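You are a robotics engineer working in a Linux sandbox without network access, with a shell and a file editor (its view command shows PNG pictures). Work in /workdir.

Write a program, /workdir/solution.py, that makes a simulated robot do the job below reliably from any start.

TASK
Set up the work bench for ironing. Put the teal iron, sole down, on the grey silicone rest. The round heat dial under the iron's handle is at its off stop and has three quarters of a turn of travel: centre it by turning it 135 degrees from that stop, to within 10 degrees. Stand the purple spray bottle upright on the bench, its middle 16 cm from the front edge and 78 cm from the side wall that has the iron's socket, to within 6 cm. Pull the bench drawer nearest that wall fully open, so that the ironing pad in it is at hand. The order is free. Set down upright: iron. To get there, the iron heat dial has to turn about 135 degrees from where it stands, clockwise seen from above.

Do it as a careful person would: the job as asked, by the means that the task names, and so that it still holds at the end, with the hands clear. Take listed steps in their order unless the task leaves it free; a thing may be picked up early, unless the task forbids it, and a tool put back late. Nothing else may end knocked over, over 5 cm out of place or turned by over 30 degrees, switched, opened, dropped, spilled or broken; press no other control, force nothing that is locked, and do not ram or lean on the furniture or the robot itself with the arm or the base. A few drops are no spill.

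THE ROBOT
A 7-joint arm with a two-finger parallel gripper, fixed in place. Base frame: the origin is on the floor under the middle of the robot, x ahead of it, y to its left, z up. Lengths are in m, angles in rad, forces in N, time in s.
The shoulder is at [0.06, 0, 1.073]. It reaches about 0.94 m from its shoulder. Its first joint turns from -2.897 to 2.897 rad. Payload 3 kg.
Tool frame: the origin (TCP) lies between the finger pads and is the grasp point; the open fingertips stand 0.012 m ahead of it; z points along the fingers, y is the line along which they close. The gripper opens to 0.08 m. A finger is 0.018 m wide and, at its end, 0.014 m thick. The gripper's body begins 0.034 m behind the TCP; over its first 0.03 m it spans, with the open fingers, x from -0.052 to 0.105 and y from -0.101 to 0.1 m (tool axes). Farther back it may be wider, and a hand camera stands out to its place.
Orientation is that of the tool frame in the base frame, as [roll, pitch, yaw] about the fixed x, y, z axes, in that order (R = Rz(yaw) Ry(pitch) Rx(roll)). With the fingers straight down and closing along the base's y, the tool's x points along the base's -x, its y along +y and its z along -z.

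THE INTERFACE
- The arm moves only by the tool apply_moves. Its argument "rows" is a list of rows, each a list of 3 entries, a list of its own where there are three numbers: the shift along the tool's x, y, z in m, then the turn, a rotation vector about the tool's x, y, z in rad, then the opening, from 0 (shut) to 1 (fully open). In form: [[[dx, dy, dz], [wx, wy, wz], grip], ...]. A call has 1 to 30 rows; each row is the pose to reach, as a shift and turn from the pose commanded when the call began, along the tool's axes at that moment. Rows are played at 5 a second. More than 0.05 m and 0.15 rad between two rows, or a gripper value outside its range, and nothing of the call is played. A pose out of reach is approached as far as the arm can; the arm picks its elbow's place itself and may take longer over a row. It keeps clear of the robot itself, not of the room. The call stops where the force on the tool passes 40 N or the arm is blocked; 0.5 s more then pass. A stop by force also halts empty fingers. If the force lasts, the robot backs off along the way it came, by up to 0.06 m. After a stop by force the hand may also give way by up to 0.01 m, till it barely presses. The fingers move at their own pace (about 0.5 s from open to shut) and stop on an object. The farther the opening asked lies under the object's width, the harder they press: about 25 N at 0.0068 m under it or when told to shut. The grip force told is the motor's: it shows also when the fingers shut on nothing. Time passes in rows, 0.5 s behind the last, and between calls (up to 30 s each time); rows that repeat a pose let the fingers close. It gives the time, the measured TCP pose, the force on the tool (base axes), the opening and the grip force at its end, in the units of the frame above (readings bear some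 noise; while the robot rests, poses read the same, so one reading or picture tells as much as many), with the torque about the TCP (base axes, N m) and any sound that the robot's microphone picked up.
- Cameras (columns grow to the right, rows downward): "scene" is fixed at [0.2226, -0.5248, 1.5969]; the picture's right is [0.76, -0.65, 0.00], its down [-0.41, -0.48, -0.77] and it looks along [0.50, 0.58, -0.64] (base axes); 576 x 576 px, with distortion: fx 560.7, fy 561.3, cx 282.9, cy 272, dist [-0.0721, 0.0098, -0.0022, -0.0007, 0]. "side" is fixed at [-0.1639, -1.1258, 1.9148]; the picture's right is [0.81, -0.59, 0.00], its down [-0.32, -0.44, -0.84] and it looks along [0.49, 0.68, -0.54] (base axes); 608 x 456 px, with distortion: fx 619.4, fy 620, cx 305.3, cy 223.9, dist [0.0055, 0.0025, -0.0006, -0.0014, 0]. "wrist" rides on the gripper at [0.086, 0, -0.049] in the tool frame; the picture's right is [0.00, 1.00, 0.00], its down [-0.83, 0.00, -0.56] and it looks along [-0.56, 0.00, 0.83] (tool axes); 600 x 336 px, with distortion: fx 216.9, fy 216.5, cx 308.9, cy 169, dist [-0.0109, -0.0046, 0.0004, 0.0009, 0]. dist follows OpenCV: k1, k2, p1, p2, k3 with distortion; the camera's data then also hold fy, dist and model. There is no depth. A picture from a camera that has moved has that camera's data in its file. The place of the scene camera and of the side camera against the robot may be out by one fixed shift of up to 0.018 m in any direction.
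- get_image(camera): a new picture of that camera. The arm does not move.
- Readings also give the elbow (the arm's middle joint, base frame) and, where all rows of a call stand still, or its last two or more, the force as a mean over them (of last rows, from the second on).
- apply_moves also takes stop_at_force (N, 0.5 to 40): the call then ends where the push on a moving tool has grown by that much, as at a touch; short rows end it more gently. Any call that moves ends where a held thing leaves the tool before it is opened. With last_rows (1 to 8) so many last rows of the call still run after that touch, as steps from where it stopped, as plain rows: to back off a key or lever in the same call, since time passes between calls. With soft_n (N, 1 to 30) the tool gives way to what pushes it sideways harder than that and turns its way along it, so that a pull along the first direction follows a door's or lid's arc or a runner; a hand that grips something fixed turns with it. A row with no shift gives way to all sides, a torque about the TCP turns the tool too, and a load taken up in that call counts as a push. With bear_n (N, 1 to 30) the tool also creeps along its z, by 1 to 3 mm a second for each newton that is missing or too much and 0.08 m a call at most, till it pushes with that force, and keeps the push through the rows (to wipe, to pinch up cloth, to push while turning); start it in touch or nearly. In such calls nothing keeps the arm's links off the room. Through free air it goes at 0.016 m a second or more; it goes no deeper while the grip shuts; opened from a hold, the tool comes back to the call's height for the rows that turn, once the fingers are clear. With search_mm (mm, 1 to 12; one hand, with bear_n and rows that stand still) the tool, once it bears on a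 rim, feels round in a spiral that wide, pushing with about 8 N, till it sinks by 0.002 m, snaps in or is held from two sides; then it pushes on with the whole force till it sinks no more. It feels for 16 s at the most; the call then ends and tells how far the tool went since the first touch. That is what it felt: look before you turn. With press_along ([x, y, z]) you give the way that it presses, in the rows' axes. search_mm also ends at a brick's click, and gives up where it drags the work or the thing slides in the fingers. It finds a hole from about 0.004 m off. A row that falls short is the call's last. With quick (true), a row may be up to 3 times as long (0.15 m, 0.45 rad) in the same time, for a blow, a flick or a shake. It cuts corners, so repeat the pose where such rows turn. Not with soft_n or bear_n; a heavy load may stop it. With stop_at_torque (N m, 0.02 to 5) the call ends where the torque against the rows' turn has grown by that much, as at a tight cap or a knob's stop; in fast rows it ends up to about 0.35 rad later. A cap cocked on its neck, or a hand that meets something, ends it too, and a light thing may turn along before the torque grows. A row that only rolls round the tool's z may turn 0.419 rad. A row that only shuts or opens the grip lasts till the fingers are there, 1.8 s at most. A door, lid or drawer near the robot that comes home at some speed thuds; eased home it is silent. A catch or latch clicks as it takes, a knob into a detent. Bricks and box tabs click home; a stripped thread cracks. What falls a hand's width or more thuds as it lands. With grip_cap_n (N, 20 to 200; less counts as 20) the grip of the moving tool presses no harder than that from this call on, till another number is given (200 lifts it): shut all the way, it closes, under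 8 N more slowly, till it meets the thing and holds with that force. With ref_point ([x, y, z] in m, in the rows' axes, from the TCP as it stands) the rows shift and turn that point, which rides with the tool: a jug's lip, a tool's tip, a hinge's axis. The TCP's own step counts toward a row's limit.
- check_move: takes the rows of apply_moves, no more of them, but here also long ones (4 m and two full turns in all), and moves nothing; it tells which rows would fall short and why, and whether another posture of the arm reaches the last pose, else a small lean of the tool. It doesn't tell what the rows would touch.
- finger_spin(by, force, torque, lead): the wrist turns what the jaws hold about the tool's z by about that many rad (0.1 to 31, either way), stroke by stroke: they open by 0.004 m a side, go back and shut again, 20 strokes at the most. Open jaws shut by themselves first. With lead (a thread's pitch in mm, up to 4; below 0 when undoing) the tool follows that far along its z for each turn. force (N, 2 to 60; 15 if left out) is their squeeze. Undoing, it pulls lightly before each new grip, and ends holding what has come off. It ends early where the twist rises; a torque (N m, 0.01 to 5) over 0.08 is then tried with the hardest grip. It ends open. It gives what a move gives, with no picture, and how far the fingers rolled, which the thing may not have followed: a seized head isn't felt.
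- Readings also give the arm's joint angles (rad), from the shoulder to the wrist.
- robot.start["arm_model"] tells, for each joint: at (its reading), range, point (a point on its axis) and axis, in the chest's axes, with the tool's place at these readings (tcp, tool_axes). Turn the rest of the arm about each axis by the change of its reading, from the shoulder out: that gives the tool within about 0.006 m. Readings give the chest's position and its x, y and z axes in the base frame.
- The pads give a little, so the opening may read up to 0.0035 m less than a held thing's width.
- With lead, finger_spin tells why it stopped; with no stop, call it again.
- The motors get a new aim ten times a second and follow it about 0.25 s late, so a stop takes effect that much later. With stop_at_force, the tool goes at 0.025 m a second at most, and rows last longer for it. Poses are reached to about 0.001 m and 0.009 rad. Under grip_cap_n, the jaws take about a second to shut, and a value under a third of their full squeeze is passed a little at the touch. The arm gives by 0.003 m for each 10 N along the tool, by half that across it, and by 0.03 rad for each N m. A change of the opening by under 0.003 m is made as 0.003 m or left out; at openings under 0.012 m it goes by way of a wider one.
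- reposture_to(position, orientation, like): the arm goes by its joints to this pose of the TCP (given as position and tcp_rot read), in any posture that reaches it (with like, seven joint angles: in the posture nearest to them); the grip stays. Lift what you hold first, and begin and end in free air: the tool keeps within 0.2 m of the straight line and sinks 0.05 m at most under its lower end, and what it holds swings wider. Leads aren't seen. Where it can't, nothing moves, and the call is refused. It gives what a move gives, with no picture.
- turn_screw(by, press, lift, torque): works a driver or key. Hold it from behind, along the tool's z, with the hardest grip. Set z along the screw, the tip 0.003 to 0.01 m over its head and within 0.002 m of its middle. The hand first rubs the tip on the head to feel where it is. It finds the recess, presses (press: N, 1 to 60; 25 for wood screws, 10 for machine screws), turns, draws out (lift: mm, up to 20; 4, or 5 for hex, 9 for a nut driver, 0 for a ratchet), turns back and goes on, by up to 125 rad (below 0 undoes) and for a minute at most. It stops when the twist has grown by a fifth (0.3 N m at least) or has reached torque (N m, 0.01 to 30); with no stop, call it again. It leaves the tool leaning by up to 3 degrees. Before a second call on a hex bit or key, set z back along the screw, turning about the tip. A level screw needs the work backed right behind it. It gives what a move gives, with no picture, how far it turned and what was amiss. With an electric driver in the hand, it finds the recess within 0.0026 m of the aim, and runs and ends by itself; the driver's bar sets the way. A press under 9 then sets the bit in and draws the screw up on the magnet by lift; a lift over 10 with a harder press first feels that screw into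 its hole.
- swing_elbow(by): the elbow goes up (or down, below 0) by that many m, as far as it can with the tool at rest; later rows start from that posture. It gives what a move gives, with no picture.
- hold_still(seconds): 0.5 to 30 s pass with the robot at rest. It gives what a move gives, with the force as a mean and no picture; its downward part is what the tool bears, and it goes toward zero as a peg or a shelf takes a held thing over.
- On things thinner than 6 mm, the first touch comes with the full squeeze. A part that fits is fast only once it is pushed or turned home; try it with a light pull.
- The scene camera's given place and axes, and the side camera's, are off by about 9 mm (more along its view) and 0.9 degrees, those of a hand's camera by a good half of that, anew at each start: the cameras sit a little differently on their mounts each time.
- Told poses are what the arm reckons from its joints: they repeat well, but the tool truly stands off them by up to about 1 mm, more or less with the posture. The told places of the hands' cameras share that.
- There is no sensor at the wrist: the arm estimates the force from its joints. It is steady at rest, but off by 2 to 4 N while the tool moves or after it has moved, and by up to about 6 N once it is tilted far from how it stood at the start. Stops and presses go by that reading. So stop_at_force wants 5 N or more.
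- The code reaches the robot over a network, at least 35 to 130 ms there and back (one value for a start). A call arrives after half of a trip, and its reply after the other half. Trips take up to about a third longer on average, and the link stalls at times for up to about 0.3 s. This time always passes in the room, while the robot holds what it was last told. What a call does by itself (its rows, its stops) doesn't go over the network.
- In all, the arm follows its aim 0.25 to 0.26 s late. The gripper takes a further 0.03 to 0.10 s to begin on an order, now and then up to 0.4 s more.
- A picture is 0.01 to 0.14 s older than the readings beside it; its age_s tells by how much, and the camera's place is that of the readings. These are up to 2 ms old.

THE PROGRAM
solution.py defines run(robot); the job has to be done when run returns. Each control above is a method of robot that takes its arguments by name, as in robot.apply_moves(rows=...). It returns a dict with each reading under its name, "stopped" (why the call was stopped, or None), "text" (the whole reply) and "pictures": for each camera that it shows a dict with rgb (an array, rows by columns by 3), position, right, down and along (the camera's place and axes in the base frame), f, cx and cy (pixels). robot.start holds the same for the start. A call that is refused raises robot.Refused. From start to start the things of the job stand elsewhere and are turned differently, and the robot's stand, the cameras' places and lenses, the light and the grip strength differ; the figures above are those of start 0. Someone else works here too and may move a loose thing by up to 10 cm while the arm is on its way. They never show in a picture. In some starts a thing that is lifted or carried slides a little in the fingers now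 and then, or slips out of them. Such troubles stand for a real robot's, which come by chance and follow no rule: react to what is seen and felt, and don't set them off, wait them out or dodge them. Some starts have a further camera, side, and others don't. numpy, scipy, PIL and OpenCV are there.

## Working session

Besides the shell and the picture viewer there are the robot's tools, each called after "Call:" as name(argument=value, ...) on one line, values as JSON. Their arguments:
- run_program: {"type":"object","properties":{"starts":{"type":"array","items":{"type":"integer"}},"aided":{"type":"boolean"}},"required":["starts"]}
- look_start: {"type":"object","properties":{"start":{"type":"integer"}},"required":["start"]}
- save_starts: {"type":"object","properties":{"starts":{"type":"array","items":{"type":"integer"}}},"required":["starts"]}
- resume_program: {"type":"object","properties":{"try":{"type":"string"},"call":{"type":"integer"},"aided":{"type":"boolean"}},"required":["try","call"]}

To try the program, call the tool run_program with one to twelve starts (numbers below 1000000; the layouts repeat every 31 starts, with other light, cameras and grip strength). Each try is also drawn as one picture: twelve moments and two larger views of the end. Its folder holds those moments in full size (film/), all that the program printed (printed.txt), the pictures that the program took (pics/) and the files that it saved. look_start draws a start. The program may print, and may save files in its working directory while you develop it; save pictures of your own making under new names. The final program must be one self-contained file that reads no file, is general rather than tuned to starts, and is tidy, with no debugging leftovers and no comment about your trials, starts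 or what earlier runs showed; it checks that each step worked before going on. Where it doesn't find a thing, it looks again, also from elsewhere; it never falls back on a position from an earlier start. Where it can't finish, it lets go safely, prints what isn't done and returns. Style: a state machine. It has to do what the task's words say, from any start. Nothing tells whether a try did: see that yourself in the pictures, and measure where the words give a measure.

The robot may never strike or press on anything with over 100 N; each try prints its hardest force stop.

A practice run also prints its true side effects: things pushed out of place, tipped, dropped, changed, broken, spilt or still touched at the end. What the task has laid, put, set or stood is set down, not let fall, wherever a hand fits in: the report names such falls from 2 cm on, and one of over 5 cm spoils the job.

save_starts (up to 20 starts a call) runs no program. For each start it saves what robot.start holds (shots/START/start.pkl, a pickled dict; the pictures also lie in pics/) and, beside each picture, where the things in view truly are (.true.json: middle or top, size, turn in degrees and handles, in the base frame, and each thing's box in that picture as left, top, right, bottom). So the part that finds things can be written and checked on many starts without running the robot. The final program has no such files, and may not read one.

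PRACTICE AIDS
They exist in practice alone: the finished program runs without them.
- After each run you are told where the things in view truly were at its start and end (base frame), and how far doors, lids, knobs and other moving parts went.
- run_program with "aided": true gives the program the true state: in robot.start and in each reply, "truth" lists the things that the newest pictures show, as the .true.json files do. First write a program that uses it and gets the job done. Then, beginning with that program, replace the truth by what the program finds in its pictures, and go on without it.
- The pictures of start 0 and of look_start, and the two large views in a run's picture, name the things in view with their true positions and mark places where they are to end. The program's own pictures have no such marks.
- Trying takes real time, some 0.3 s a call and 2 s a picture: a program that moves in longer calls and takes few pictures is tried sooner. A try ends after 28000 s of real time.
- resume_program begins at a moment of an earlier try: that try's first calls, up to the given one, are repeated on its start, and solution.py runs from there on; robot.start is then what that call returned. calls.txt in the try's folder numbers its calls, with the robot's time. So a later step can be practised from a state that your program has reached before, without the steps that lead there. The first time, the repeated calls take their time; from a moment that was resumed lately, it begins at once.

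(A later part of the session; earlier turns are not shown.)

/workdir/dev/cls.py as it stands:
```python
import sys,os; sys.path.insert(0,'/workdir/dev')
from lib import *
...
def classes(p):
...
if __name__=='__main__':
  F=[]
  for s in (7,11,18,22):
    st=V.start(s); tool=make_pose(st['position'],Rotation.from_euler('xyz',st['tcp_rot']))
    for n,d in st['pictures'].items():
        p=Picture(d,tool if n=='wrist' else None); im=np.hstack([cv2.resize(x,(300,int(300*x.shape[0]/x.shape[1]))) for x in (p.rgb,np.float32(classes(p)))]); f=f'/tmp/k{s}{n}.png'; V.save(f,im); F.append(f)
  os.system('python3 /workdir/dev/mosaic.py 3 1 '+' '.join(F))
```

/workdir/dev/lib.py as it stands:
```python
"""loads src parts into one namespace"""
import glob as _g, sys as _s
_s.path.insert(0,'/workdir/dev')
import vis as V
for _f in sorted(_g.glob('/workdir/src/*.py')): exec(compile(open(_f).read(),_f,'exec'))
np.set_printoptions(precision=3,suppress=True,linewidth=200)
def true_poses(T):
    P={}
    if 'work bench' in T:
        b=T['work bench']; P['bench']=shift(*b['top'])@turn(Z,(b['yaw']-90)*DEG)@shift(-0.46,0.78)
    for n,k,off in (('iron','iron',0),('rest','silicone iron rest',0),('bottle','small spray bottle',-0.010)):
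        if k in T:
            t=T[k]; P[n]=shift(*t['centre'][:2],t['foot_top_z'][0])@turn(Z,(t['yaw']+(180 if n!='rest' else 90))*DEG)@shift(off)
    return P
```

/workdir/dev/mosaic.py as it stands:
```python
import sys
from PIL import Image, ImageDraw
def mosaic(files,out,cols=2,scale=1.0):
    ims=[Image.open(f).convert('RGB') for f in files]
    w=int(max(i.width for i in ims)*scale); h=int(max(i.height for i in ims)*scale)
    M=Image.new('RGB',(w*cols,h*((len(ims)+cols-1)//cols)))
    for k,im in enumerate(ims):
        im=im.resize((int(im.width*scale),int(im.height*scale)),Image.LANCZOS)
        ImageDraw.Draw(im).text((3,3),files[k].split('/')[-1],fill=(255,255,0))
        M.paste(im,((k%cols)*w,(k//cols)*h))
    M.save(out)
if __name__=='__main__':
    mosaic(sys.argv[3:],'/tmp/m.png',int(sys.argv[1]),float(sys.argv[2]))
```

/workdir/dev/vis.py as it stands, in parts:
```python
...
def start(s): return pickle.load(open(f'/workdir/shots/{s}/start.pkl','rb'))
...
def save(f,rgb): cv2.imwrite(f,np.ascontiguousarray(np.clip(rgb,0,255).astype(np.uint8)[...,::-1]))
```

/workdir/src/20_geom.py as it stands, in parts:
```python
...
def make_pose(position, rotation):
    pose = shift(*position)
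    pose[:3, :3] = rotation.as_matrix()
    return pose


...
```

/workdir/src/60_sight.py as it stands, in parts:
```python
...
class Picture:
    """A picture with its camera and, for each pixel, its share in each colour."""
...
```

```bash
cd /workdir; cat src/60_sight.py src/65_sight.py
```

```text
# ---------------------------------------------------------------- seeing

# Tints (log red/green, log blue/green) against that of the bench top, which takes out a camera's colour cast.
WOOD_TINT = (0.23, -0.38)
TINTS = {'wood': [(0, 0)], 'pale': [(-0.22, 0.35), (-0.21, 0.26), (-0.12, 0.22)], 'teal': [(-0.5, 0.32), (-0.38, 0.26), (-0.24, 0.15)],
         'dial': [(-0.9, 0.34), (-1.25, 0.34)], 'purple': [(0.22, 0.9), (0.05, 0.62), (0.1, 0.38)], 'orange': [(0.3, -0.75)],
         'navy': [(-0.35, 0.83), (-0.3, 0.62)], 'red': [(0.9, 0.6), (0.55, 0.4)], 'brown': [(0.32, -0.1)]}

# A convex piece of a thing, given by level rings of points. It hides the pieces listed before it; one without
# a colour does no more than that.
Part = namedtuple('Part', 'colour rings')


def mirrored(z, *half):
    return np.array([(x, y, z) for x, y in half] + [(x, -y, z) for x, y in half[::-1]])


def oblong(z, first, last, half_width):
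    return mirrored(z, (first, half_width), (last, half_width))


def oval(z, half_length, half_width):
    angles = np.arange(16) * np.pi / 8
    return np.c_[half_length * np.cos(angles), half_width * np.sin(angles), np.full(16, z)]


def cuboid(colour, first, last, half_width, bottom, top):
    return Part(colour, [oblong(z, first, last, half_width) for z in (bottom, top)])


def tube(colour, first, last, radius):
    """A round bar between two points (x, z)."""
    return Part(colour, [np.array([(x, side * radius * np.cos(angle), z + radius * np.sin(angle)) for x, z in (first, last) for side in (-1, 1)])
                         for angle in np.linspace(-1.3, 1.3, 6)])


MODELS = {
    'bench': [Part('top', [np.array([(x, y, 0) for x in np.linspace(0, TOP_DEPTH, 24) for y in np.linspace(-TOP_LENGTH, 0, 40)])])],
    'rest': [cuboid('pale', -0.147, 0.147, 0.0705, 0, 0.009)],
    'iron': [Part('teal', [
        mirrored(0.012, (0.137, 0.002), (0.10, 0.018), (0.06, 0.0305), (0.01, 0.042), (-0.05, 0.0515), (-0.10, 0.0555), (-0.138, 0.056)),
        mirrored(0.043, (0.124, 0.001), (0.10, 0.013), (0.06, 0.0285), (0.01, 0.0405), (-0.05, 0.049), (-0.14, 0.054)),
        mirrored(0.066, (0.097, 0.001), (0.06, 0.019), (0.01, 0.029), (-0.05, 0.039), (-0.138, 0.045)),
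        mirrored(0.0765, (0.058, 0.010), (0, 0.021), (-0.06, 0.030), (-0.132, 0.036))]),
        Part('dial', [oval(z, 0.0208, 0.0208) + (DIAL[X], 0, 0) for z in (0.0766, 0.082)]),
        tube('pale', (-0.085, 0.1324), (0.04, 0.127), 0.0152),
        Part(None, [oblong(0.07, -0.135, -0.1, 0.016), oblong(0.12, -0.135, -0.09, 0.016), oblong(0.146, -0.1, -0.08, 0.012)]),
        Part(None, [oblong(0.06, 0.06, 0.098, 0.016), oblong(0.125, 0.034, 0.07, 0.016), oblong(0.142, 0.034, 0.056, 0.016)])] + [
        Part('dial', [oval(z, 0.006, 0.006) + (0.043, y, 0) for z in (0.141, 0.148)]) for y in (-0.0085, 0.0085)],
    'bottle': [Part('purple', [oval(0.002, 0.041, 0.0265), oval(0.081, 0.0417, 0.0268), oval(0.147, 0.013, 0.012)]),
               Part('orange', [oval(z, 0.016, 0.016) for z in (0.164, 0.183)]),
               cuboid(None, 0.025, 0.05, 0.007, 0.15, 0.19),
               cuboid('orange', 0.046, 0.0585, 0.0075, 0.209, 0.224),
               Part('pale', [oblong(0.193, -0.04, 0.039, 0.0105), oblong(0.224, -0.023, 0.046, 0.0116)])],
}
OPEN_FINGERS = [np.array([(x, side * y, z) for x in (-0.014, 0.014) for y, z in ((0.035, 0.016), (0.055, 0.016), (0.035, -0.012), (0.048, -0.04), (0.075, -0.04))])
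                for side in (-1, 1)]


def sample(image, pixels):
    flat = np.float32(pixels).reshape(-1, pixels.shape[-2], 2)
    values = cv2.remap(image, flat, None, cv2.INTER_LINEAR, borderMode=cv2.BORDER_CONSTANT)
    return values.reshape(pixels.shape[:-1] + image.shape[2:])


class Picture:
    """A picture with its camera and, for each pixel, its share in each colour."""

    def __init__(self, data, tool=None, wood=None):
        self.rgb = np.float32(data['rgb'])
        self.on_wrist = tool is not None
        self.told = self.camera = make_pose(data['position'], Rotation.from_matrix(np.transpose([data['right'], data['down'], data['along']])))
        self.focal, self.centre = np.array([data['f'], data.get('fy', data['f'])]), np.array([data['cx'], data['cy']])
        self.distortion = data.get('dist', np.zeros(5))
        self.clear = np.zeros(self.rgb.shape[:2], np.float32)
        self.clear[4:-4, 4:-4] = 1
        if self.on_wrist:
            self.clear *= 1 - self.cover([place(tool, finger) for finger in OPEN_FINGERS])

        logs = np.log(cv2.GaussianBlur(self.rgb, (0, 0), 0.9) + 4)
        tint, self.light = logs[..., ::2] - logs[..., 1:2], logs[..., 1]
        wood, widths = (WOOD_TINT, (0.1, 0.1, 0.07, 0.07, 0.05, 0.05)) if wood is None else (wood, (0.03,))
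        for width in widths:
            weight = np.exp(2 * self.light[::4, ::4] - ((tint[::4, ::4] - wood) ** 2).sum(-1) / (2 * width ** 2)) + 1e-12
            wood = np.average(tint[::4, ::4], (0, 1), weight)
        self.wood = wood
        misfit = np.array([np.min([((tint - wood - shade) ** 2).sum(-1) for shade in shades], 0) for shades in TINTS.values()])
        shares = np.exp((misfit.min(0) - misfit) / 0.01)
        self.share = dict(zip(TINTS, np.float32(shares / shares.sum(0))))
        lit = np.clip((self.light - np.average(self.light[::4, ::4], weights=weight) + 0.7) / 0.3, 0, 1)
        self.share['top'] = np.float32(self.share['wood'] * lit) + sum(self.share[name] for name in ('teal', 'dial', 'purple', 'navy', 'red'))

    def project(self, points):
        """Pixels of points in the base frame; those far out of view get -1000."""
        local = (points - self.camera[:3, 3]) @ self.camera[:3, :3]
        x, y = (local[..., i] / np.maximum(local[..., Z], 1e-4) for i in (X, Y))
        r2 = x * x + y * y
        k1, k2, p1, p2, k3 = self.distortion
        gain = 1 + r2 * (k1 + r2 * (k2 + r2 * k3))
        bent = np.stack([x * gain + 2 * p1 * x * y + p2 * (r2 + 2 * x * x), y * gain + p1 * (r2 + 2 * y * y) + 2 * p2 * x * y], -1)
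        in_view = (local[..., Z] > 0.01) & (r2 < 1.6 * ((self.centre / self.focal) ** 2).sum())
        return np.where(in_view[..., None], bent * self.focal + self.centre, -1000)

    def hull(self, points):
        """Those of the points that make up their outline, in order, and their pixels."""
        pixels = self.project(points)
        points, pixels = points[pixels[:, 0] > -1000], pixels[pixels[:, 0] > -1000]
        order = cv2.convexHull(np.float32(pixels), returnPoints=False)[:, 0] if len(points) > 2 else []
        return points[order], pixels[order]

    def cover(self, solids):
        """A mask of what the convex solids cover."""
        mask = np.zeros(self.rgb.shape[:2], np.uint8)
        for solid in solids:
            pixels = self.hull(solid)[1]
            if len(pixels):
                cv2.fillConvexPoly(mask, np.int32(pixels.round()), 1)
        return np.float32(mask)

    def edges(self, parts, pose, hidden, reach):
        """Points on the parts' outlines, the edges found within reach pixels of them, their normals, and the share found."""
        solids = [place(pose, np.vstack(part.rings)) for part in parts]
        found, wanted = [np.zeros((0, 7))], 0
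        for index, part in enumerate(parts):
            corners, pixels = self.hull(solids[index])
            if part.colour is None or len(corners) < 3:
                continue
            sides = np.roll(corners, -1, 0) - corners
            lengths = np.r_[0, np.cumsum(np.linalg.norm(np.roll(pixels, -1, 0) - pixels, axis=1))]
            spots = np.interp(np.arange(2, lengths[-1], 4), lengths, np.arange(len(lengths)))
            side = spots.astype(int)
            points = corners[side] + (spots - side)[:, None] * sides[side]
            at = self.project(points)
            normals = (self.project(points + 1e-3 * sides[side]) - at)[:, ::-1] * (1, -1)
            normals /= np.linalg.norm(normals, axis=1, keepdims=True) + 1e-12
            free = self.clear * (1 - hidden) * (1 - self.cover(solids[index + 1:]))
            seen = sample(free, at[:, None] + np.array([-3, 0, 3])[:, None] * normals[:, None]).min(1) > 0.5 if len(at) else []
            if np.any(seen):
                edge, sharp = self.step_near(self.share[part.colour], at[seen], normals[seen], reach)
                found.append(np.c_[place(np.linalg.inv(pose), points[seen]), edge, normals[seen]][sharp])
                wanted += np.sum(seen)
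        return np.vstack(found), wanted

    def step_near(self, share, pixels, normals, reach):
        """Where a colour ends along each normal, to a fraction of a pixel, and whether it ends clearly."""
        offsets = np.arange(-reach, reach + 0.1, 0.5)
        line = np.arange(-reach - 3, reach + 3.1, 0.5)
        profile = sample(share, pixels[:, None] + line[:, None] * normals[:, None])
        drop = np.lib.stride_tricks.sliding_window_view(profile, 13, axis=1) @ np.sign(np.arange(6, -7, -1)) / 6
        offset = offsets[np.argmax(drop - 0.1 * np.abs(offsets) / reach, 1)]
        for _ in range(2):
            colours = sample(self.rgb, pixels[:, None] + (offset[:, None] + np.arange(-3, 3.1, 0.5))[..., None] * normals[:, None])
            outside = colours[:, -3:].mean(1, keepdims=True)
            contrast = colours[:, :3].mean(1, keepdims=True) - outside
            inside = ((colours[:, 2:-2] - outside) * contrast).sum(-1) / ((contrast ** 2).sum(-1) + 1e-6)
            offset = offset + 4.5 * (np.clip(inside, 0, 1).mean(1) - 0.5)
        return pixels + offset[:, None] * normals, drop.max(1) > 0.55


def solids(name, pose):
    return [place(pose, np.vstack(part.rings)) for part in MODELS[name]]


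def colours(name):
    return {part.colour for part in MODELS[name] if part.colour}


def scan(name, pictures, frame, xs, ys, headings, hidden=()):
    """For each heading, the place on a level grid where the pictures show most of a thing's colours, best first."""
    parts = [part for part in MODELS[name] if part.colour]
    cell = xs[1] - xs[0]
    radius = int(max(np.linalg.norm(ring[:, :2], axis=1).max() for part in parts for ring in part.rings) / cell) + 4
    wide_x, wide_y = (np.arange(-radius, len(axis) + radius) * cell + axis[0] for axis in (xs, ys))
    masks = [picture.clear * (1 - picture.cover(hidden)) for picture in pictures]
    layers = []
    for part in parts:
        # A piece's own colour counts for a place, the thing's other colours count nothing, all else counts against.
        maps = [np.dstack([mask * (picture.share[part.colour] + sum(map(picture.share.get, colours(name))) - 1), mask])
                for picture, mask in zip(pictures, masks)]
        for ring in part.rings[::len(part.rings) // 5 + 1]:
            grid = place(frame, shift(wide_x, wide_y[:, None], ring[0, Z])[..., :3, 3])
            votes = np.sum([sample(image, picture.project(grid)) for picture, image in zip(pictures, maps)], 0)
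            layers.append((ring, np.float32(votes[..., 0] / np.maximum(votes[..., 1], 1))))
    places = []
    for angle in headings:
        score = total = 0
        for ring, votes in layers:
            kernel = np.zeros((2 * radius + 1,) * 2, np.uint8)
            corners = cv2.convexHull(np.int32(16 * (place(turn(Z, angle), ring)[:, :2] / cell + radius)))
            cv2.fillConvexPoly(kernel, corners, 1, shift=4)
            weights, size = kernel / kernel.sum(), np.ptp(ring[:, X])
            if name in ('bench', 'rest'):  # flat things also need a border of another colour
                inner, outer = kernel - cv2.erode(kernel, np.ones((7, 7))), cv2.dilate(kernel, np.ones((7, 7))) - kernel
                weights = (weights + inner / inner.sum() - outer / outer.sum()) / 3
            score, total = score + size * cv2.filter2D(votes, -1, weights)[radius:-radius, radius:-radius], total + size
        row, column = np.unravel_index(score.argmax(), score.shape)
        places.append((score[row, column] / total, frame @ shift(xs[column], ys[row]) @ turn(Z, angle)))
    return sorted(places, key=lambda pair: -pair[0])


def in_front_of(name, poses):
    """The solids that may hide a thing."""
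    return [solid for other in ('iron', 'bottle') if other != name and other in poses and name in ('bench', 'rest')
            for solid in solids(other, poses[other])]


Fit = namedtuple('Fit', 'poses support mount certainty')


class Sight:
    """Finds things in pictures, and learns from them how the wrist camera sits on its mount."""

    def __init__(self):
        self.mount = np.zeros(6)
        self.certainty = np.diag(1 / np.array([0.003, 0.003, 0.008, 0.007, 0.007, 0.007]))

    def aim(self, pictures, mount=None):
        mount = self.mount if mount is None else mount
        correction = make_pose(mount[:3], Rotation.from_rotvec(mount[3:]))
        for picture in pictures:
            if picture.on_wrist:
                picture.camera = picture.told @ correction

    def rough_bench(self, pictures):
        self.aim(pictures)
        grid = np.arange(-1.3, 1.5, 0.025)
        score, pose = scan('bench', pictures, shift(z=TOP_HEIGHT), grid, grid, np.arange(-90, 91, 3) * DEG)[0]
        return pose if score > 0.2 else None

    def guesses(self, name, pictures, known):
        """The likeliest few poses of a thing, anywhere on the bench's front half."""
        self.aim(pictures)
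        period = np.pi if name == 'rest' else 2 * np.pi
        places = scan(name, pictures, known['bench'], np.arange(0, 0.6, 0.006), np.arange(-1.1, -0.02, 0.006),
                      np.arange(0, period, 7.5 * DEG), in_front_of(name, known))
        poses = []
        for score, pose in places:
            if score > max(0.15, 0.6 * places[0][0]) and all(abs(wrap(heading(pose) - heading(other), period)) > 0.6 for other in poses):
                poses.append(pose)
        return poses[:3]

    def locate(self, names, pictures, known):
        """A joint fit of those of the named things that the pictures bear out."""
        poses = {}
        for name in names:
            now = {**known, **poses}
            starts = ([known[name]] if name in known else []) + ([] if name == 'bench' else self.guesses(name, pictures, now))
            fits = [self.fit({name: standing(name, start, now)}, pictures, now) for start in starts]
            best = max(fits, key=lambda fit: fit.support[name], default=None)
            if best and best.support[name] > 0:
                poses[name] = standing(name, best.poses[name], now)
        fit = self.fit(poses, pictures, known)
        self.mount, self.certainty = fit.mount, fit.certainty
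        return fit

    def fit(self, poses, pictures, known):
        """Fits the things' outlines to the pictures' edges. A thing's support is above 0 where enough of them agree."""
        names = list(poses)

        def moved(values):
            return {name: poses[name] @ shift(x, y) @ turn(Z, angle) for name, (x, y, angle) in zip(names, values[6:].reshape(-1, 3))}

        def misses(values):
            self.aim(pictures, values[:6])
            now = moved(values)
            return [((picture.project(place(now[name], edges[:, :3])) - edges[:, 3:5]) * edges[:, 5:]).sum(1)
                    for name, picture, edges, _ in matches]

        def residuals(values, scale):
            # Neighbouring edge points share their errors, so an outline counts as some 16 of them.
            soft = [miss / (1 + (miss / scale) ** 2) ** 0.4 * 4 / np.sqrt(len(miss) + 16) for miss in misses(values)]
            return np.concatenate(soft + [self.certainty @ (values[:6] - self.mount), values[6:] / 0.1])

        values = np.r_[self.mount, np.zeros(3 * len(names))]
        for reach in (14, 7, 4, 3):
            self.aim(pictures, values[:6])
            now = {**known, **moved(values)}
            matches = [(name, picture, *picture.edges(MODELS[name], now[name], picture.cover(in_front_of(name, now)), reach))
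                       for name in names for picture in pictures]
            result = least_squares(residuals, values, args=(reach / 3,), x_scale=0.003, max_nfev=8)
            values = result.x

        support = dict.fromkeys(names, -15)
        for (name, _, _, wanted), miss in zip(matches, misses(values)):
            support[name] += np.sum(np.abs(miss) < 2) - 0.2 * wanted
        spread = np.linalg.inv(result.jac.T @ result.jac)[:6, :6]
        return Fit(moved(values), support, values[:6], np.linalg.cholesky(np.linalg.inv(spread)).T)

    def agreement(self, name, pose, picture):
        """The least share that any piece of a thing, as far as it should show, has of its colour."""
        self.aim([picture])
        free, shares = picture.clear, []
        for part, solid in list(zip(MODELS[name], solids(name, pose)))[::-1]:
            outline = picture.cover([solid])
            shown = cv2.erode(outline * free, np.ones((5, 5)))
            free = free * (1 - outline)
            if part.colour and shown.sum() > 30:
                shares.append(np.average(picture.share[part.colour], weights=shown))
        return min(shares, default=0)

    def drawer(self, bench, picture):
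        """How far the drawer stands out, told by the gleam of its bar; None if that does not show."""
        self.aim([picture])
        pulled = np.arange(-0.03, DRAWER_TRAVEL + 0.03, 0.001)

        def gleam(ys):
            pixels = picture.project(place(bench @ shift(*BAR), shift(-pulled[:, None], ys)[..., :3, 3]))
            light = sample(np.float32(picture.light), pixels)
            ridge = light - np.maximum(np.roll(light, 11, 0), np.roll(light, -11, 0))
            return cv2.blur(ridge * sample(picture.clear, pixels), (1, 5))

        # Unlike the edges of drawer and bench, the bar's gleam does not go on beyond its ends.
        beyond = np.maximum(*(np.median(gleam(side * np.linspace(0.09, 0.13, 9)), axis=1) for side in (-1, 1)))
        score = np.percentile(gleam(np.linspace(-0.045, 0.045, 19)), 25, axis=1) - np.maximum(beyond, 0)
        score[:11] = score[-11:] = 0
        return pulled[score.argmax()] if score.max() > 0.25 else None

    def pointer(self, iron, picture):
        """The bearing of the dial's pale line in the iron's frame, counted clockwise from the nose; None if it does not show."""
        self.aim([picture])
        angles = np.arange(360) * DEG
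        face = place(iron @ shift(*DIAL) @ shift(z=DIAL_FACE), (turn(Z, -angles[:, None]) @ shift(np.linspace(0.011, 0.018, 8)))[..., :3, 3])
        pixels = picture.project(face)
        light = np.percentile(sample(np.float32(picture.light), pixels), 30, axis=1)
        ridge = light - np.maximum(np.roll(light, 12), np.roll(light, -12))
        peak = np.argmax(ridge)
        near = np.arange(-8, 9)
        weights = np.maximum(np.take(ridge, peak + near, mode='wrap'), 0)
        if ridge[peak] < max(0.08, 2 * np.take(ridge, peak + np.arange(20, 340), mode='wrap').max()):
            return None
        return (peak + weights @ near / weights.sum()) * DEG


def standing(name, pose, known):
    """The pose at the height of what it stands on: the bench, or for the iron also the rest."""
    pose = pose.copy()
    pose[Z, 3] = TOP_HEIGHT
    if name == 'iron' and 'rest' in known and (np.abs(between(known['rest'], pose)[0][:2]) < (0.15, 0.08)).all():
        pose[Z, 3] += REST_THICKNESS
    return pose
```

```bash
cd /workdir; cat src/70_job.py dev/trace.py; cat dev/lg.py
```

```text
# ---------------------------------------------------------------- the job

THINGS = ('iron', 'bottle', 'rest')
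MIDDLE = {'iron': 0.05, 'bottle': 0.11, 'rest': 0.0}
HELD_WIDTH = {'iron': (0.024, 0.035), 'bottle': (0.019, 0.029), 'bar': (0.006, 0.014)}

# The states in their order, with the number of visits that each is allowed.
STATES = {'orient': 4, 'survey': 4, 'bottle': 7, 'iron': 8, 'dial': 10, 'drawer': 8, 'review': 3}
GOALS = {'bottle': 'the spray bottle on its spot', 'iron': 'the iron on its rest',
         'dial': 'the heat dial at its centre', 'drawer': 'the drawer fully open'}


def bearing_of(point):
    return np.arctan2(point[Y], point[X] - 0.06)


class Job:
    """The state machine. A state looks first, acts only where its goal is not met, and names the next state.

    After acting it names itself, so every goal is ticked off by a fresh look.
    """

    def __init__(self, robot):
        self.robot = robot
        self.driver, self.sight, self.scene = Driver(robot), Sight(), Scene()
        self.poses = self.scene.poses
        self.undone = dict.fromkeys(GOALS, 'it was not got to')
        self.visits = dict.fromkeys(STATES, 0)
        self.wood, self.overview, self.setbacks, self.drawer_stopped = None, [], 0, False

    def run(self):
        state = 'orient'
        while state:
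            self.visits[state] += 1
            if self.visits[state] > STATES[state]:
                state = self.after(state) if self.overview else None
                continue
            try:
                state = getattr(self, state)()
            except (Setback, self.robot.Refused) as trouble:
                print(f'{state}: {trouble}')
                if state in GOALS:
                    self.undone[state] = str(trouble)
                self.recover()
        for goal, reason in self.undone.items():
            print(f'Not done: {GOALS[goal]} ({reason}).')
        if not self.undone:
            print('The bench is set up for ironing.')

    def after(self, state):
        """The next state that has something left to do."""
        later = list(STATES)[list(STATES).index(state) + 1:]
        return next((other for other in later if other in self.undone or other not in GOALS), None)

    def done(self, state):
        self.undone.pop(state, None)
        return self.after(state)

    def recover(self):
        """Gives the empty hand some room."""
        self.setbacks += 1
        if 'bench' in self.poses:
            boxes = self.scene.boxes()
            if self.driver.arm.gaps(self.driver.joints, boxes, self.driver.opening).min() < 0.05:
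                with suppress(Setback, self.robot.Refused):
                    self.driver.follow(self.driver.arm.way_out(self.driver.joints, boxes, self.driver.opening), step=0.005, stop_at_force=12)

    # ---- looking

    def plan(self, tasks, opening, failure, tries=1200):
        """A plan for the first of the tasks that the arm can do."""
        for task in tasks:
            plan = self.driver.arm.search(*task, self.driver.joints, opening, tries)
            if plan:
                return plan
        raise Setback(failure)

    def go(self, plan):
        self.driver.travel(plan.joints[0], self.scene.boxes(), self.scene.cord())

    def snap(self):
        return Picture(self.driver.picture('wrist'), self.driver.pose, self.wood)

    def look(self, target, reach, slope, bearing, spread, level=False):
        """A wrist picture of the target. After a setback it is taken from somewhere else."""
        bearing = bearing + 0.6 * spread * np.sin(2.4 * self.setbacks)
        views = [self.scene.view(target, np.add(reach, (0, 0.12 * more)), np.add(slope, (-0.1 * more, 0.1 * more)),
                                 bearing, spread * (1 + more), level and not more) for more in (0, 0.5, 1, 2)]
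        self.go(self.plan(views, OPEN, 'no place to look from', 600))
        if self.driver.opening < OPEN:
            self.driver.grip(OPEN)
        return self.snap()

    def look_over(self):
        bench = self.poses['bench']
        return [self.look(place(bench, (0.18, y, 0)), (0.40, 0.52), (60 * DEG, 85 * DEG), heading(bench), 0.6, level=True)
                for y in (-0.6, -0.25)]

    def note(self, pictures, wanted):
        """Takes the wanted things' poses from the pictures, and those of others that have clearly moved."""
        fit = self.sight.locate(THINGS, pictures, self.poses)
        for name, pose in fit.poses.items():
            if name in wanted or name not in self.poses or (fit.support[name] > 30 and distance(pose, self.poses[name]) > 0.015):
                self.poses[name] = pose
        return set(fit.poses)

    def inspect(self, name, *others):
        """Looks at a thing from two sides; searches the whole bench for it if it is not where it was."""
        for searching in (name not in self.poses, True):
            if searching:
                self.note(self.look_over(), THINGS)
            if name in self.poses:
                target = place(self.poses[name], (0, 0, MIDDLE[name]))
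                pictures = [self.look(target, (0.26, 0.36), (45 * DEG, 70 * DEG), bearing_of(target) + side, 0.6) for side in (-0.7, 0.7)]
                seen = self.note(pictures, (name, *others))
                if name in seen:
                    return seen
                del self.poses[name]
        raise Setback(f'the {name} is not to be seen')

    # ---- handling

    def holds(self, name):
        return HELD_WIDTH[name][0] < self.driver.width < HELD_WIDTH[name][1]

    def carry(self, name, plan):
        """Grasps a thing, carries it low over the bench and sets it down, wherever the carry ends."""
        driver, start = self.driver, self.poses[name]
        self.go(plan)
        picture = self.snap()
        if max(self.sight.agreement(name, start @ shift(*off), picture) for off in 0.003 * np.r_[np.eye(2), -np.eye(2)]) < 0.35:
            raise Setback(f'the {name} is no longer where it was seen')
        driver.grip(0.07)
        try:
            if driver.follow(plan.poses[1], step=0.005, stop_at_force=8):
                raise Setback(f'the hand touched something on its way to the {name}')
            driver.grip(0)
            if not self.holds(name):
                raise Setback(f'the fingers did not close on the {name} as they should')
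            in_hand = np.linalg.inv(driver.pose) @ start
            try:
                if (driver.follow(plan.poses[2], step=0.008) or driver.follow(plan.poses[3:-2], step=0.012, twist=0.06)
                        or not self.holds(name)):
                    raise Setback(f'the {name} slipped or caught on the way')
            finally:
                self.poses[name] = self.set_down(name, in_hand)
        finally:
            driver.grip(0.07)
            driver.advance(-0.07, step=0.02)

    def set_down(self, name, in_hand):
        """Lowers what the hand holds till it stands, and tells where that is."""
        driver = self.driver
        held = driver.pose @ in_hand
        pose = standing(name, shift(*held[:3, 3]) @ turn(Z, heading(held)), self.poses)
        goal = shift(z=pose[Z, 3] - held[Z, 3] - 0.003) @ driver.pose
        # An early touch is believed once it is felt again at the same height: the thing has slid down in the fingers.
        for tries in range(4):
            before = driver.pose
            if not self.holds(name) or distance(before, goal) < 0.006 or not driver.follow(goal, step=0.002, stop_at_force=9):
                break
            if tries and distance(before, driver.pose) < 0.002:
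                break
        return pose

    def roll_dial(self, plan, angle):
        """Rolls the dial's rim along under the shut fingertips, in strokes."""
        driver = self.driver
        driver.grip(0)
        self.go(plan)
        try:
            for strokes in range(int(abs(angle) / (50 * DEG)) + 1, 0, -1):
                length = angle / strokes * DIAL_RADIUS + np.sign(angle) * 0.0015
                start = plan.poses[1] @ shift(y=-length / 2)
                if driver.follow(start, step=0.01) or not driver.advance(0.021, step=0.002, stop_at_force=6):
                    raise Setback('the fingertips did not meet the dial')
                touch = driver.pose
                if between(start, touch)[0][Z] < 0.004:
                    raise Setback('the fingertips met something before the dial')
                if driver.follow(touch @ shift(y=length), step=0.002, bear_n=10):
                    raise Setback('the stroke on the dial was stopped')
                angle -= between(touch, driver.pose)[0][Y] / DIAL_RADIUS
                driver.advance(-0.012)
        finally:
            driver.follow(plan.poses[0])

    def pull(self, plan, take_up):
        """Draws the drawer out till the plan ends or it stops. The first bit takes up play and the runners' drag."""
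        driver = self.driver
        start = driver.pose
        self.drawer_stopped = bool(
            driver.follow(shift(*(-take_up * self.poses['bench'][:3, X])) @ start, step=0.003, stop_at_force=30)
            or driver.follow([pose for pose in plan.poses[2:-1] if distance(pose, start) > take_up], step=0.02, stop_at_force=10))
        self.scene.pulled += distance(start, driver.pose)

    def pull_by_bar(self, plan):
        driver = self.driver
        driver.grip(0.035)
        self.go(plan)
        try:
            if driver.follow(plan.poses[1], step=0.004, stop_at_force=10):
                raise Setback('the hand touched something on its way to the bar')
            driver.grip(0)
            if not self.holds('bar'):
                raise Setback('the fingers missed the bar')
            self.pull(plan, 0.015)
            self.drawer_stopped &= self.holds('bar')
        finally:
            driver.grip(0.035)
            driver.advance(-0.05, step=0.02)

    def pull_by_front(self, plan):
        driver = self.driver
        driver.grip(0)
        self.go(plan)
        try:
            if driver.follow(plan.poses[1], step=0.004, stop_at_force=8):
                raise Setback('the fingers touched something on their way into the drawer')
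            self.scene.pulled -= HOOK_GAP
            self.pull(plan, HOOK_GAP + 0.01)
            driver.follow(shift(*(0.012 * self.poses['bench'][:3, X])) @ driver.pose)
        finally:
            driver.follow(shift(z=0.06) @ driver.pose, step=0.02)

    # ---- the states

    def orient(self):
        """Finds the bench roughly, with the hand where it is."""
        if self.visits['orient'] == 1:
            shots = self.robot.start['pictures']
        else:
            self.driver.follow(self.driver.pose @ turn(Z, 0.5 * (-1) ** self.visits['orient']), twist=0.05, stop_at_force=10)
            shots = {camera: self.driver.picture(camera) for camera in self.robot.start['pictures']}
        bench = self.sight.rough_bench([Picture(shot, self.driver.pose if camera == 'wrist' else None) for camera, shot in shots.items()])
        if bench is None:
            raise Setback('the bench is not to be seen')
        self.poses['bench'] = bench
        return 'survey'

    def survey(self):
        """Measures the bench and what stands on it from above."""
        pictures = self.look_over()
        bench = self.sight.rough_bench(pictures)
        fit = self.sight.locate(['bench'], pictures, {'bench': self.poses['bench'] if bench is None else bench})
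        if not fit.poses:
            raise Setback('the edges of the bench are not to be seen')
        self.poses.update(fit.poses)
        self.wood, self.overview = pictures[0].wood, pictures
        self.note(pictures, THINGS)
        return 'bottle'

    def bottle(self):
        self.inspect('bottle')
        if self.bottle_miss() < 0.025:
            return self.done('bottle')
        if 'iron' not in self.poses:
            self.inspect('iron')
        self.carry('bottle', self.plan([self.scene.carry_bottle()] * 2, 0.07, 'the arm cannot carry the bottle to its spot'))
        self.undone['bottle'] = 'it was not seen there'
        return 'bottle'

    def iron(self):
        if 'rest' not in self.poses or 'iron' not in self.poses or self.iron_miss() > 4:
            self.inspect('rest')
        covers_rest = 'iron' in self.poses and self.iron_miss() <= 4
        seen = self.inspect('iron', 'rest') if covers_rest else self.inspect('iron')
        if self.iron_miss() < 1:
            if 'rest' not in seen:
                raise Setback('the rest does not show under the iron')
            return self.done('iron')
        tasks = [self.scene.carry_iron(direct) for direct in (True, True, False)]
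        self.carry('iron', self.plan(tasks, 0.07, 'the arm cannot carry the iron to its rest'))
        self.undone['iron'] = 'it was not seen there'
        return 'iron'

    def dial(self):
        if 'iron' not in self.poses:
            self.inspect('iron')
        plan = self.plan([self.scene.stroke_dial(wary) for wary in (True, False, False)], 0, 'the fingers cannot reach the dial')
        iron = self.poses['iron']
        side = np.pi * (np.floor(plan.choice[0]) - 0.5)
        picture = self.look(place(iron, DIAL), (0.15, 0.2), (46 * DEG, 56 * DEG), heading(iron) + side, 0.35)
        if 'iron' not in self.note([picture], ['iron']):
            self.inspect('iron')
            raise Setback('the iron did not show from close by')
        pointer = self.sight.pointer(self.poses['iron'], picture)
        if pointer is None:
            raise Setback('the line on the dial does not show')
        left = wrap(DIAL_GOAL - pointer)
        if abs(left) < min(3 + 0.7 * self.visits['dial'], 7.5) * DEG:
            return self.done('dial')
        if distance(iron, self.poses['iron']) < 0.01:
            self.roll_dial(plan._replace(poses=self.poses['iron'] @ np.linalg.inv(iron) @ plan.poses), left)
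        self.undone['dial'] = f'it was last seen {abs(left) / DEG:.0f} degrees off'
        return 'dial'

    def drawer(self):
        if self.visits['drawer'] == 1:
            self.poses.update(self.sight.fit({'bench': self.poses['bench']}, self.overview, self.poses).poses)
        bench, scene = self.poses['bench'], self.scene
        picture = self.look(place(bench @ shift(-scene.pulled), BAR), (0.22, 0.38), (35 * DEG, 70 * DEG), heading(bench), 0.9)
        pulled = self.sight.drawer(bench, picture)
        if pulled is None:
            raise Setback('the bar of the drawer is not to be seen')
        scene.pulled = pulled
        if self.drawer_stopped and pulled > DRAWER_TRAVEL - 0.012:
            return self.done('drawer')
        self.undone['drawer'] = f'it stands {100 * pulled:.0f} of {100 * DRAWER_TRAVEL:.0f} cm out'
        if self.drawer_stopped and scene.stand_blocks_drawer():
            self.undone['drawer'] += ', where its front meets the stand of the robot'
            return self.after('drawer')
        if pulled > 0.15 and self.visits['drawer'] % 3:
            self.pull_by_front(self.plan([scene.hook_drawer()] * 2, 0, 'the fingers cannot reach into the drawer'))
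        else:
            ends = [end for end in (DRAWER_TRAVEL + 0.02, 0.22, 0.17, 0.1) if end > pulled + 0.02]
            self.pull_by_bar(self.plan([scene.pull_drawer(end) for end in ends], 0.035, 'the arm cannot pull the bar further'))
        return 'drawer'

    def review(self):
        """Looks over the bench once more, which also leaves the hand well clear of everything."""
        seen = self.note(self.look_over(), ())
        for name, is_off in (('bottle', lambda: self.bottle_miss() > 0.04), ('iron', lambda: 'rest' not in self.poses or self.iron_miss() > 2)):
            if name not in self.undone and (name not in seen or is_off()):
                self.undone[name] = 'it was not seen there at the end'
                return name
        return None

    def bottle_miss(self):
        return distance(self.poses['bottle'], self.poses['bench'] @ shift(*BOTTLE_SPOT))

    def iron_miss(self):
        """How far the iron is from lying squarely on its rest; under 1 the whole sole is on it."""
        way, spin = between(self.poses['rest'], self.poses['iron'])
        return max(abs(way[X]) / 0.012, abs(way[Y]) / 0.01, abs(wrap(spin[Z], np.pi)) / (5 * DEG))


def run(robot):
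    Job(robot).run()


# ---- dev tracing (not part of the final program)
import pickle, io, sys, time, traceback
def run(robot):
    np.set_printoptions(precision=3,suppress=True,linewidth=200)
    job=Job(robot); D=job.driver; out=open('out.txt','w'); LOG=[]; cur=['']
    def say(*a): print('%6.1f'%D.readings['time'],*a,file=out,flush=True)
    def rel(p): 
        w,s=between(job.poses['bench'],p); return '(%.3f %.3f %.3f %.1f)'%(*w,wrap(heading(p)-heading(job.poses['bench']))/DEG)
    def wrapm(o,n,after=None,before=None):
        f=getattr(o,n)
        def g(*a,**k):
            if before: before(*a,**k)
            r=f(*a,**k)
            if after: after(r,*a,**k)
            return r
        setattr(o,n,g)
    for n in STATES: wrapm(job,n,before=lambda n=n:(cur.__setitem__(0,n),say('==',n,job.visits[n])))
    pic=D.picture
    def picture(cam):
        r=robot.get_image(camera=cam); p=r['pictures'][cam]
        LOG.append(dict(tag=cur[0],cam=cam,pic=dict(p),pose=D.pose,w=D.width,poses=dict(job.poses),mount=job.sight.mount,wood=job.wood,pulled=job.scene.pulled,truth={t['name']:t for t in r.get('truth') or []})); say('  pic',len(LOG)); return p
    D.picture=picture
    wrapm(job.sight,'locate',lambda r,*a:say('  seen',*['%s %s %d'%(n,rel(p) if n!='bench' else (p[:2,3].round(4),round(heading(p)/DEG,2)),r.support[n]) for n,p in r.poses.items()]))
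    wrapm(job.sight,'agreement',lambda r,*a:say('  agree %.2f'%r))
    wrapm(job.sight,'pointer',lambda r,*a:say('  pointer',r and round(r/DEG,1)))
    wrapm(job.sight,'drawer',lambda r,*a:say('  drawer',r))
    wrapm(D.arm,'search',lambda r,*a:say('  plan',r and r.choice) if r is None or len(r.poses)>1 else None)
    wrapm(D.arm,'route',lambda r,*a:say('  route',r and len(r),'direct %.1f'%np.linalg.norm(a[1]-a[0]),r and 'len %.1f'%np.linalg.norm(np.diff([a[0]]+r,axis=0),axis=1).sum(),a[0],a[1]) if r is None or len(r)>1 else None)
    def st(r,*a,**k):
        x=D.readings; say('  move',k,rel(D.pose) if 'bench' in job.poses else '','F',x['contact_force'],'w',x['grip_width'],(x['stopped'] or '')[:70],x.get('sound') or '')
    wrapm(D,'follow',st); wrapm(D,'grip',lambda r,o:say('  grip',o,D.width))
    wrapm(job,'recover',before=lambda:say('  RECOVER',sys.exc_info()[1],'|',D.readings['text'][:200].replace('\n',' ')))
    try: job.run()
    finally:
        say('end',job.visits,job.undone,(job.sight.mount*1000).round(1)); pickle.dump(LOG,open('log.pkl','wb')); print(list(job.visits.values()))
from lib import *
import pickle,os,sys
from cls import classes
def log(r): return pickle.load(open(f'/workdir/runs/{r}/log.pkl','rb'))
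def pic(l):
    p=Picture(l['pic'],l['pose'] if l['cam']=='wrist' else None,l['wood']); S=Sight(); S.mount=l['mount']; S.aim([p]); return p,S
def over(l,mode=0,k=1.5):
    p,S=pic(l); im=cv2.resize(np.float32(classes(p) if mode else (p.rgb/p.rgb.max())**0.8*255),None,fx=k,fy=k,interpolation=cv2.INTER_CUBIC).clip(0,255).astype(np.uint8)
    for n,T in l['poses'].items():
        for part,s in zip(MODELS[n],solids(n,T)):
            h=p.hull(s)[1]
            if len(h) and part.colour: cv2.polylines(im,[np.int32((h+.5)*k*16-8)],True,(255,0,0),1,cv2.LINE_AA,4)
    return im
if __name__=='__main__':
    F=[]
    for a in sys.argv[2:]:
        r,i,*m=a.split(':'); f=f'/tmp/{r}_{i}_{len(F)}.png'; V.save(f,over(log(r)[int(i)-1],len(m))); F.append(f)
    os.system(f'python3 /workdir/dev/mosaic.py {sys.argv[1]} {1.7/int(sys.argv[1])} '+' '.join(F))
```

```bash
cd /workdir; ls runs/012_start109 runs/012_start109/pics; cat runs/012_start109/out.txt; cat runs/012_start109/printed.txt; cat dev/lib.py; ls shots | tr '\n' ' '
```

```text
runs/012_start109:
calls.txt
film
film.png
log.pkl
out.txt
pics
printed.txt
solution.py

runs/012_start109/pics:
000_scene.json
000_scene.png
000_side.json
000_side.png
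000_wrist.json
000_wrist.png
   0.0 == orient 1
   0.0 == survey 1
   0.0   plan None
   0.0   plan None
   0.0   plan None
   0.0   plan None
   0.0   RECOVER no place to look from | time: 0.0 position: [0.3968, -0.0927, 1.184] tcp_rot: [3.14, 0.0, -3.142] contact_force: [0.0, 0.0, 0.0] ft_torque: [0.0, 0.0, 0.0] grip_width: 0.08 grasp_force: 0.0 joint angles: [-0.19, -0.67, -0.05
   4.5   move {'step': 0.005, 'stop_at_force': 12} (1.624 0.608 0.397 -132.0) F [-0.5, 1.0, 0.3] w 0.08  
   4.5 == survey 2
   4.5   plan None
   4.5   plan None
   4.5   plan None
   4.5   plan None
   4.5   RECOVER no place to look from | time: 4.5 position: [0.3638, -0.0503, 1.1568] tcp_rot: [3.14, 0.0, -3.142] contact_force: [-0.5, 1.0, 0.3] ft_torque: [-0.1, -0.08, 0.1] grip_width: 0.08 grasp_force: 0.1 joint angles: [-0.162, -0.812
   7.7   move {'step': 0.005, 'stop_at_force': 12} (1.573 0.618 0.367 -132.0) F [-0.1, 1.1, -0.9] w 0.08  
   7.7 == survey 3
   7.7   plan None
   7.7   plan None
   7.7   plan None
   7.7   plan None
   7.7   RECOVER no place to look from | time: 7.7 position: [0.3368, -0.0058, 1.1273] tcp_rot: [3.14, 0.001, -3.142] contact_force: [-0.1, 1.1, -0.9] ft_torque: [-0.14, 0.01, 0.08] grip_width: 0.08 grasp_force: 0.1 joint angles: [-0.115, -0
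  11.2   move {'step': 0.005, 'stop_at_force': 12} (1.529 0.624 0.327 -132.0) F [-1.6, 0.8, -0.2] w 0.08  
  11.2 == survey 4
  11.2   plan None
  11.2   plan None
  11.2   plan None
  11.2   plan None
  11.2   RECOVER no place to look from | time: 11.2 position: [0.3119, 0.0318, 1.0875] tcp_rot: [-3.141, 0.0, -3.142] contact_force: [-1.6, 0.8, -0.2] ft_torque: [0.03, -0.24, 0.14] grip_width: 0.08 grasp_force: 0.1 joint angles: [-0.052, -1
  14.4   move {'step': 0.005, 'stop_at_force': 12} (1.474 0.634 0.347 -132.0) F [0.0, 0.3, -2.4] w 0.08  
  14.4 end {'orient': 1, 'survey': 5, 'bottle': 0, 'iron': 0, 'dial': 0, 'drawer': 0, 'review': 0} {'bottle': 'it was not got to', 'iron': 'it was not got to', 'dial': 'it was not got to', 'drawer': 'it was not got to'} [0. 0. 0. 0. 0. 0.]
survey: no place to look from
survey: no place to look from
survey: no place to look from
survey: no place to look from
Not done: the spray bottle on its spot (it was not got to).
Not done: the iron on its rest (it was not got to).
Not done: the heat dial at its centre (it was not got to).
Not done: the drawer fully open (it was not got to).
[1, 5, 0, 0, 0, 0, 0]
"""loads src parts into one namespace"""
import glob as _g, sys as _s
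_s.path.insert(0,'/workdir/dev')
import vis as V
for _f in sorted(_g.glob('/workdir/src/*.py')): exec(compile(open(_f).read(),_f,'exec'))
np.set_printoptions(precision=3,suppress=True,linewidth=200)
def true_poses(T):
    P={}
    if 'work bench' in T:
        b=T['work bench']; P['bench']=shift(*b['top'])@turn(Z,(b['yaw']-90)*DEG)@shift(-0.46,0.78)
    for n,k,off in (('iron','iron',0),('rest','silicone iron rest',0),('bottle','small spray bottle',-0.010)):
        if k in T:
            t=T[k]; P[n]=shift(*t['centre'][:2],t['foot_top_z'][0])@turn(Z,(t['yaw']+(180 if n!='rest' else 90))*DEG)@shift(off)
    return P
0 1 10 11 12 13 14 15 16 17 18 19 2 20 21 22 23 24 25 26 27 28 29 3 30 31 32 33 34 35 36 37 38 39 4 5 6 7 8 9 
```

Call:
save_starts(starts=[109])

```text
shots/109: start.pkl, pics/000_scene.true.json, pics/000_wrist.true.json, pics/000_side.true.json
```

```bash
cd /workdir/dev; cat vis.py mosaic.py cls.py; cat > t_rough.py <<'E'
from lib import *
from cls import classes
import pickle,sys,os,json
def load(s): return pickle.load(open(f'/workdir/shots/{s}/start.pkl','rb'))
def pics(s):
    st=load(s); pose=make_pose(st['position'],Rotation.from_euler('xyz',st['tcp_rot']))
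    return [Picture(shot,pose if c=='wrist' else None) for c,shot in st['pictures'].items()]
if __name__=='__main__':
    s=sys.argv[1]; P=pics(s); F=[]
    for i,p in enumerate(P):
        print(p.wood)
        for j,im in enumerate((p.rgb,classes(p),np.dstack([p.share['top']*255]*3))):
            f=f'/tmp/r{i}{j}.png'; V.save(f,np.uint8(np.clip(im,0,255))); F.append(f)
    os.system('python3 mosaic.py 3 0.8 '+' '.join(F))
E
python3 t_rough.py 109
```

```text
import numpy as np, cv2, pickle, json, glob, os
from scipy.spatial.transform import Rotation as Rot
def truth(s):
    T={}
    for f in glob.glob(f'/workdir/shots/{s}/pics/*.true.json'):
        for t in json.load(open(f))['things']: T[t['name']]=t
    return T
def start(s): return pickle.load(open(f'/workdir/shots/{s}/start.pkl','rb'))
def bench_frame(s):
    b=truth(s%31)['work bench']; a=np.radians(b['yaw']-90)
    R=Rot.from_euler('z',a).as_matrix()
    return np.array(b['top'])+R@[-0.43,0.72,0],R
class Cam:
    def __init__(s,pic,dp=np.zeros(3),dw=np.zeros(3)):
        s.pic=pic; s.rgb=pic['rgb']; R=np.column_stack([pic['right'],pic['down'],pic['along']])
        R=Rot.from_matrix(R).as_matrix()
        s.p=np.array(pic['position'])+R@dp; s.R=R@Rot.from_rotvec(dw).as_matrix()
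        s.f=np.array([pic['f'],pic.get('fy',pic['f'])]); s.c=np.array([pic['cx'],pic['cy']]); s.d=np.array(pic.get('dist',np.zeros(5)))
    def proj(s,P):
        Q=(np.asarray(P)-s.p)@s.R; z=np.maximum(Q[...,2],1e-6); x=np.clip(Q[...,0]/z,-2,2); y=np.clip(Q[...,1]/z,-2,2)
        k1,k2,p1,p2,k3=s.d; r2=x*x+y*y; g=1+r2*(k1+r2*(k2+r2*k3))
        return np.stack([x*g+2*p1*x*y+p2*(r2+2*x*x),y*g+p1*(r2+2*y*y)+2*p2*x*y],-1)*s.f+s.c
    def ray(s,px):
        K=np.array([[s.f[0],0,s.c[0]],[0,s.f[1],s.c[1]],[0,0,1]])
        n=cv2.undistortPoints(np.asarray(px,float).reshape(-1,1,2),K,s.d).reshape(-1,2)
        return np.c_[n,np.ones(len(n))]@s.R.T
    def sample(s,P,img=None):
        uv=s.proj(P).astype(np.float32); img=s.rgb if img is None else img
        ok=(uv[...,0]>=0)&(uv[...,1]>=0)&(uv[...,0]<=img.shape[1]-1)&(uv[...,1]<=img.shape[0]-1)&(((np.asarray(P)-s.p)@s.R[:,2])>0.01)
        return cv2.remap(img,uv[...,0],uv[...,1],cv2.INTER_LINEAR),ok
def save(f,rgb): cv2.imwrite(f,np.ascontiguousarray(np.clip(rgb,0,255).astype(np.uint8)[...,::-1]))
import sys
from PIL import Image, ImageDraw
def mosaic(files,out,cols=2,scale=1.0):
    ims=[Image.open(f).convert('RGB') for f in files]
    w=int(max(i.width for i in ims)*scale); h=int(max(i.height for i in ims)*scale)
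    M=Image.new('RGB',(w*cols,h*((len(ims)+cols-1)//cols)))
    for k,im in enumerate(ims):
        im=im.resize((int(im.width*scale),int(im.height*scale)),Image.LANCZOS)
        ImageDraw.Draw(im).text((3,3),files[k].split('/')[-1],fill=(255,255,0))
        M.paste(im,((k%cols)*w,(k//cols)*h))
    M.save(out)
if __name__=='__main__':
    mosaic(sys.argv[3:],'/tmp/m.png',int(sys.argv[1]),float(sys.argv[2]))
import sys,os; sys.path.insert(0,'/workdir/dev')
from lib import *
COL={'wood':(120,90,40),'pale':(200,200,200),'teal':(0,200,180),'dial':(0,90,0),'purple':(160,0,220),'orange':(255,130,0),'navy':(0,0,120),'red':(200,0,0),'brown':(60,20,0)}
def classes(p):
    im=sum(p.share[k][...,None]*np.array(c) for k,c in COL.items()); return im*(0.4+0.6*p.clear[...,None])
if __name__=='__main__':
  F=[]
  for s in (7,11,18,22):
    st=V.start(s); tool=make_pose(st['position'],Rotation.from_euler('xyz',st['tcp_rot']))
    for n,d in st['pictures'].items():
        p=Picture(d,tool if n=='wrist' else None); im=np.hstack([cv2.resize(x,(300,int(300*x.shape[0]/x.shape[1]))) for x in (p.rgb,np.float32(classes(p)))]); f=f'/tmp/k{s}{n}.png'; V.save(f,im); F.append(f)
  os.system('python3 /workdir/dev/mosaic.py 3 1 '+' '.join(F))
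[ 0.274 -0.391]
[ 0.242 -0.387]
[ 0.267 -0.4  ]
```

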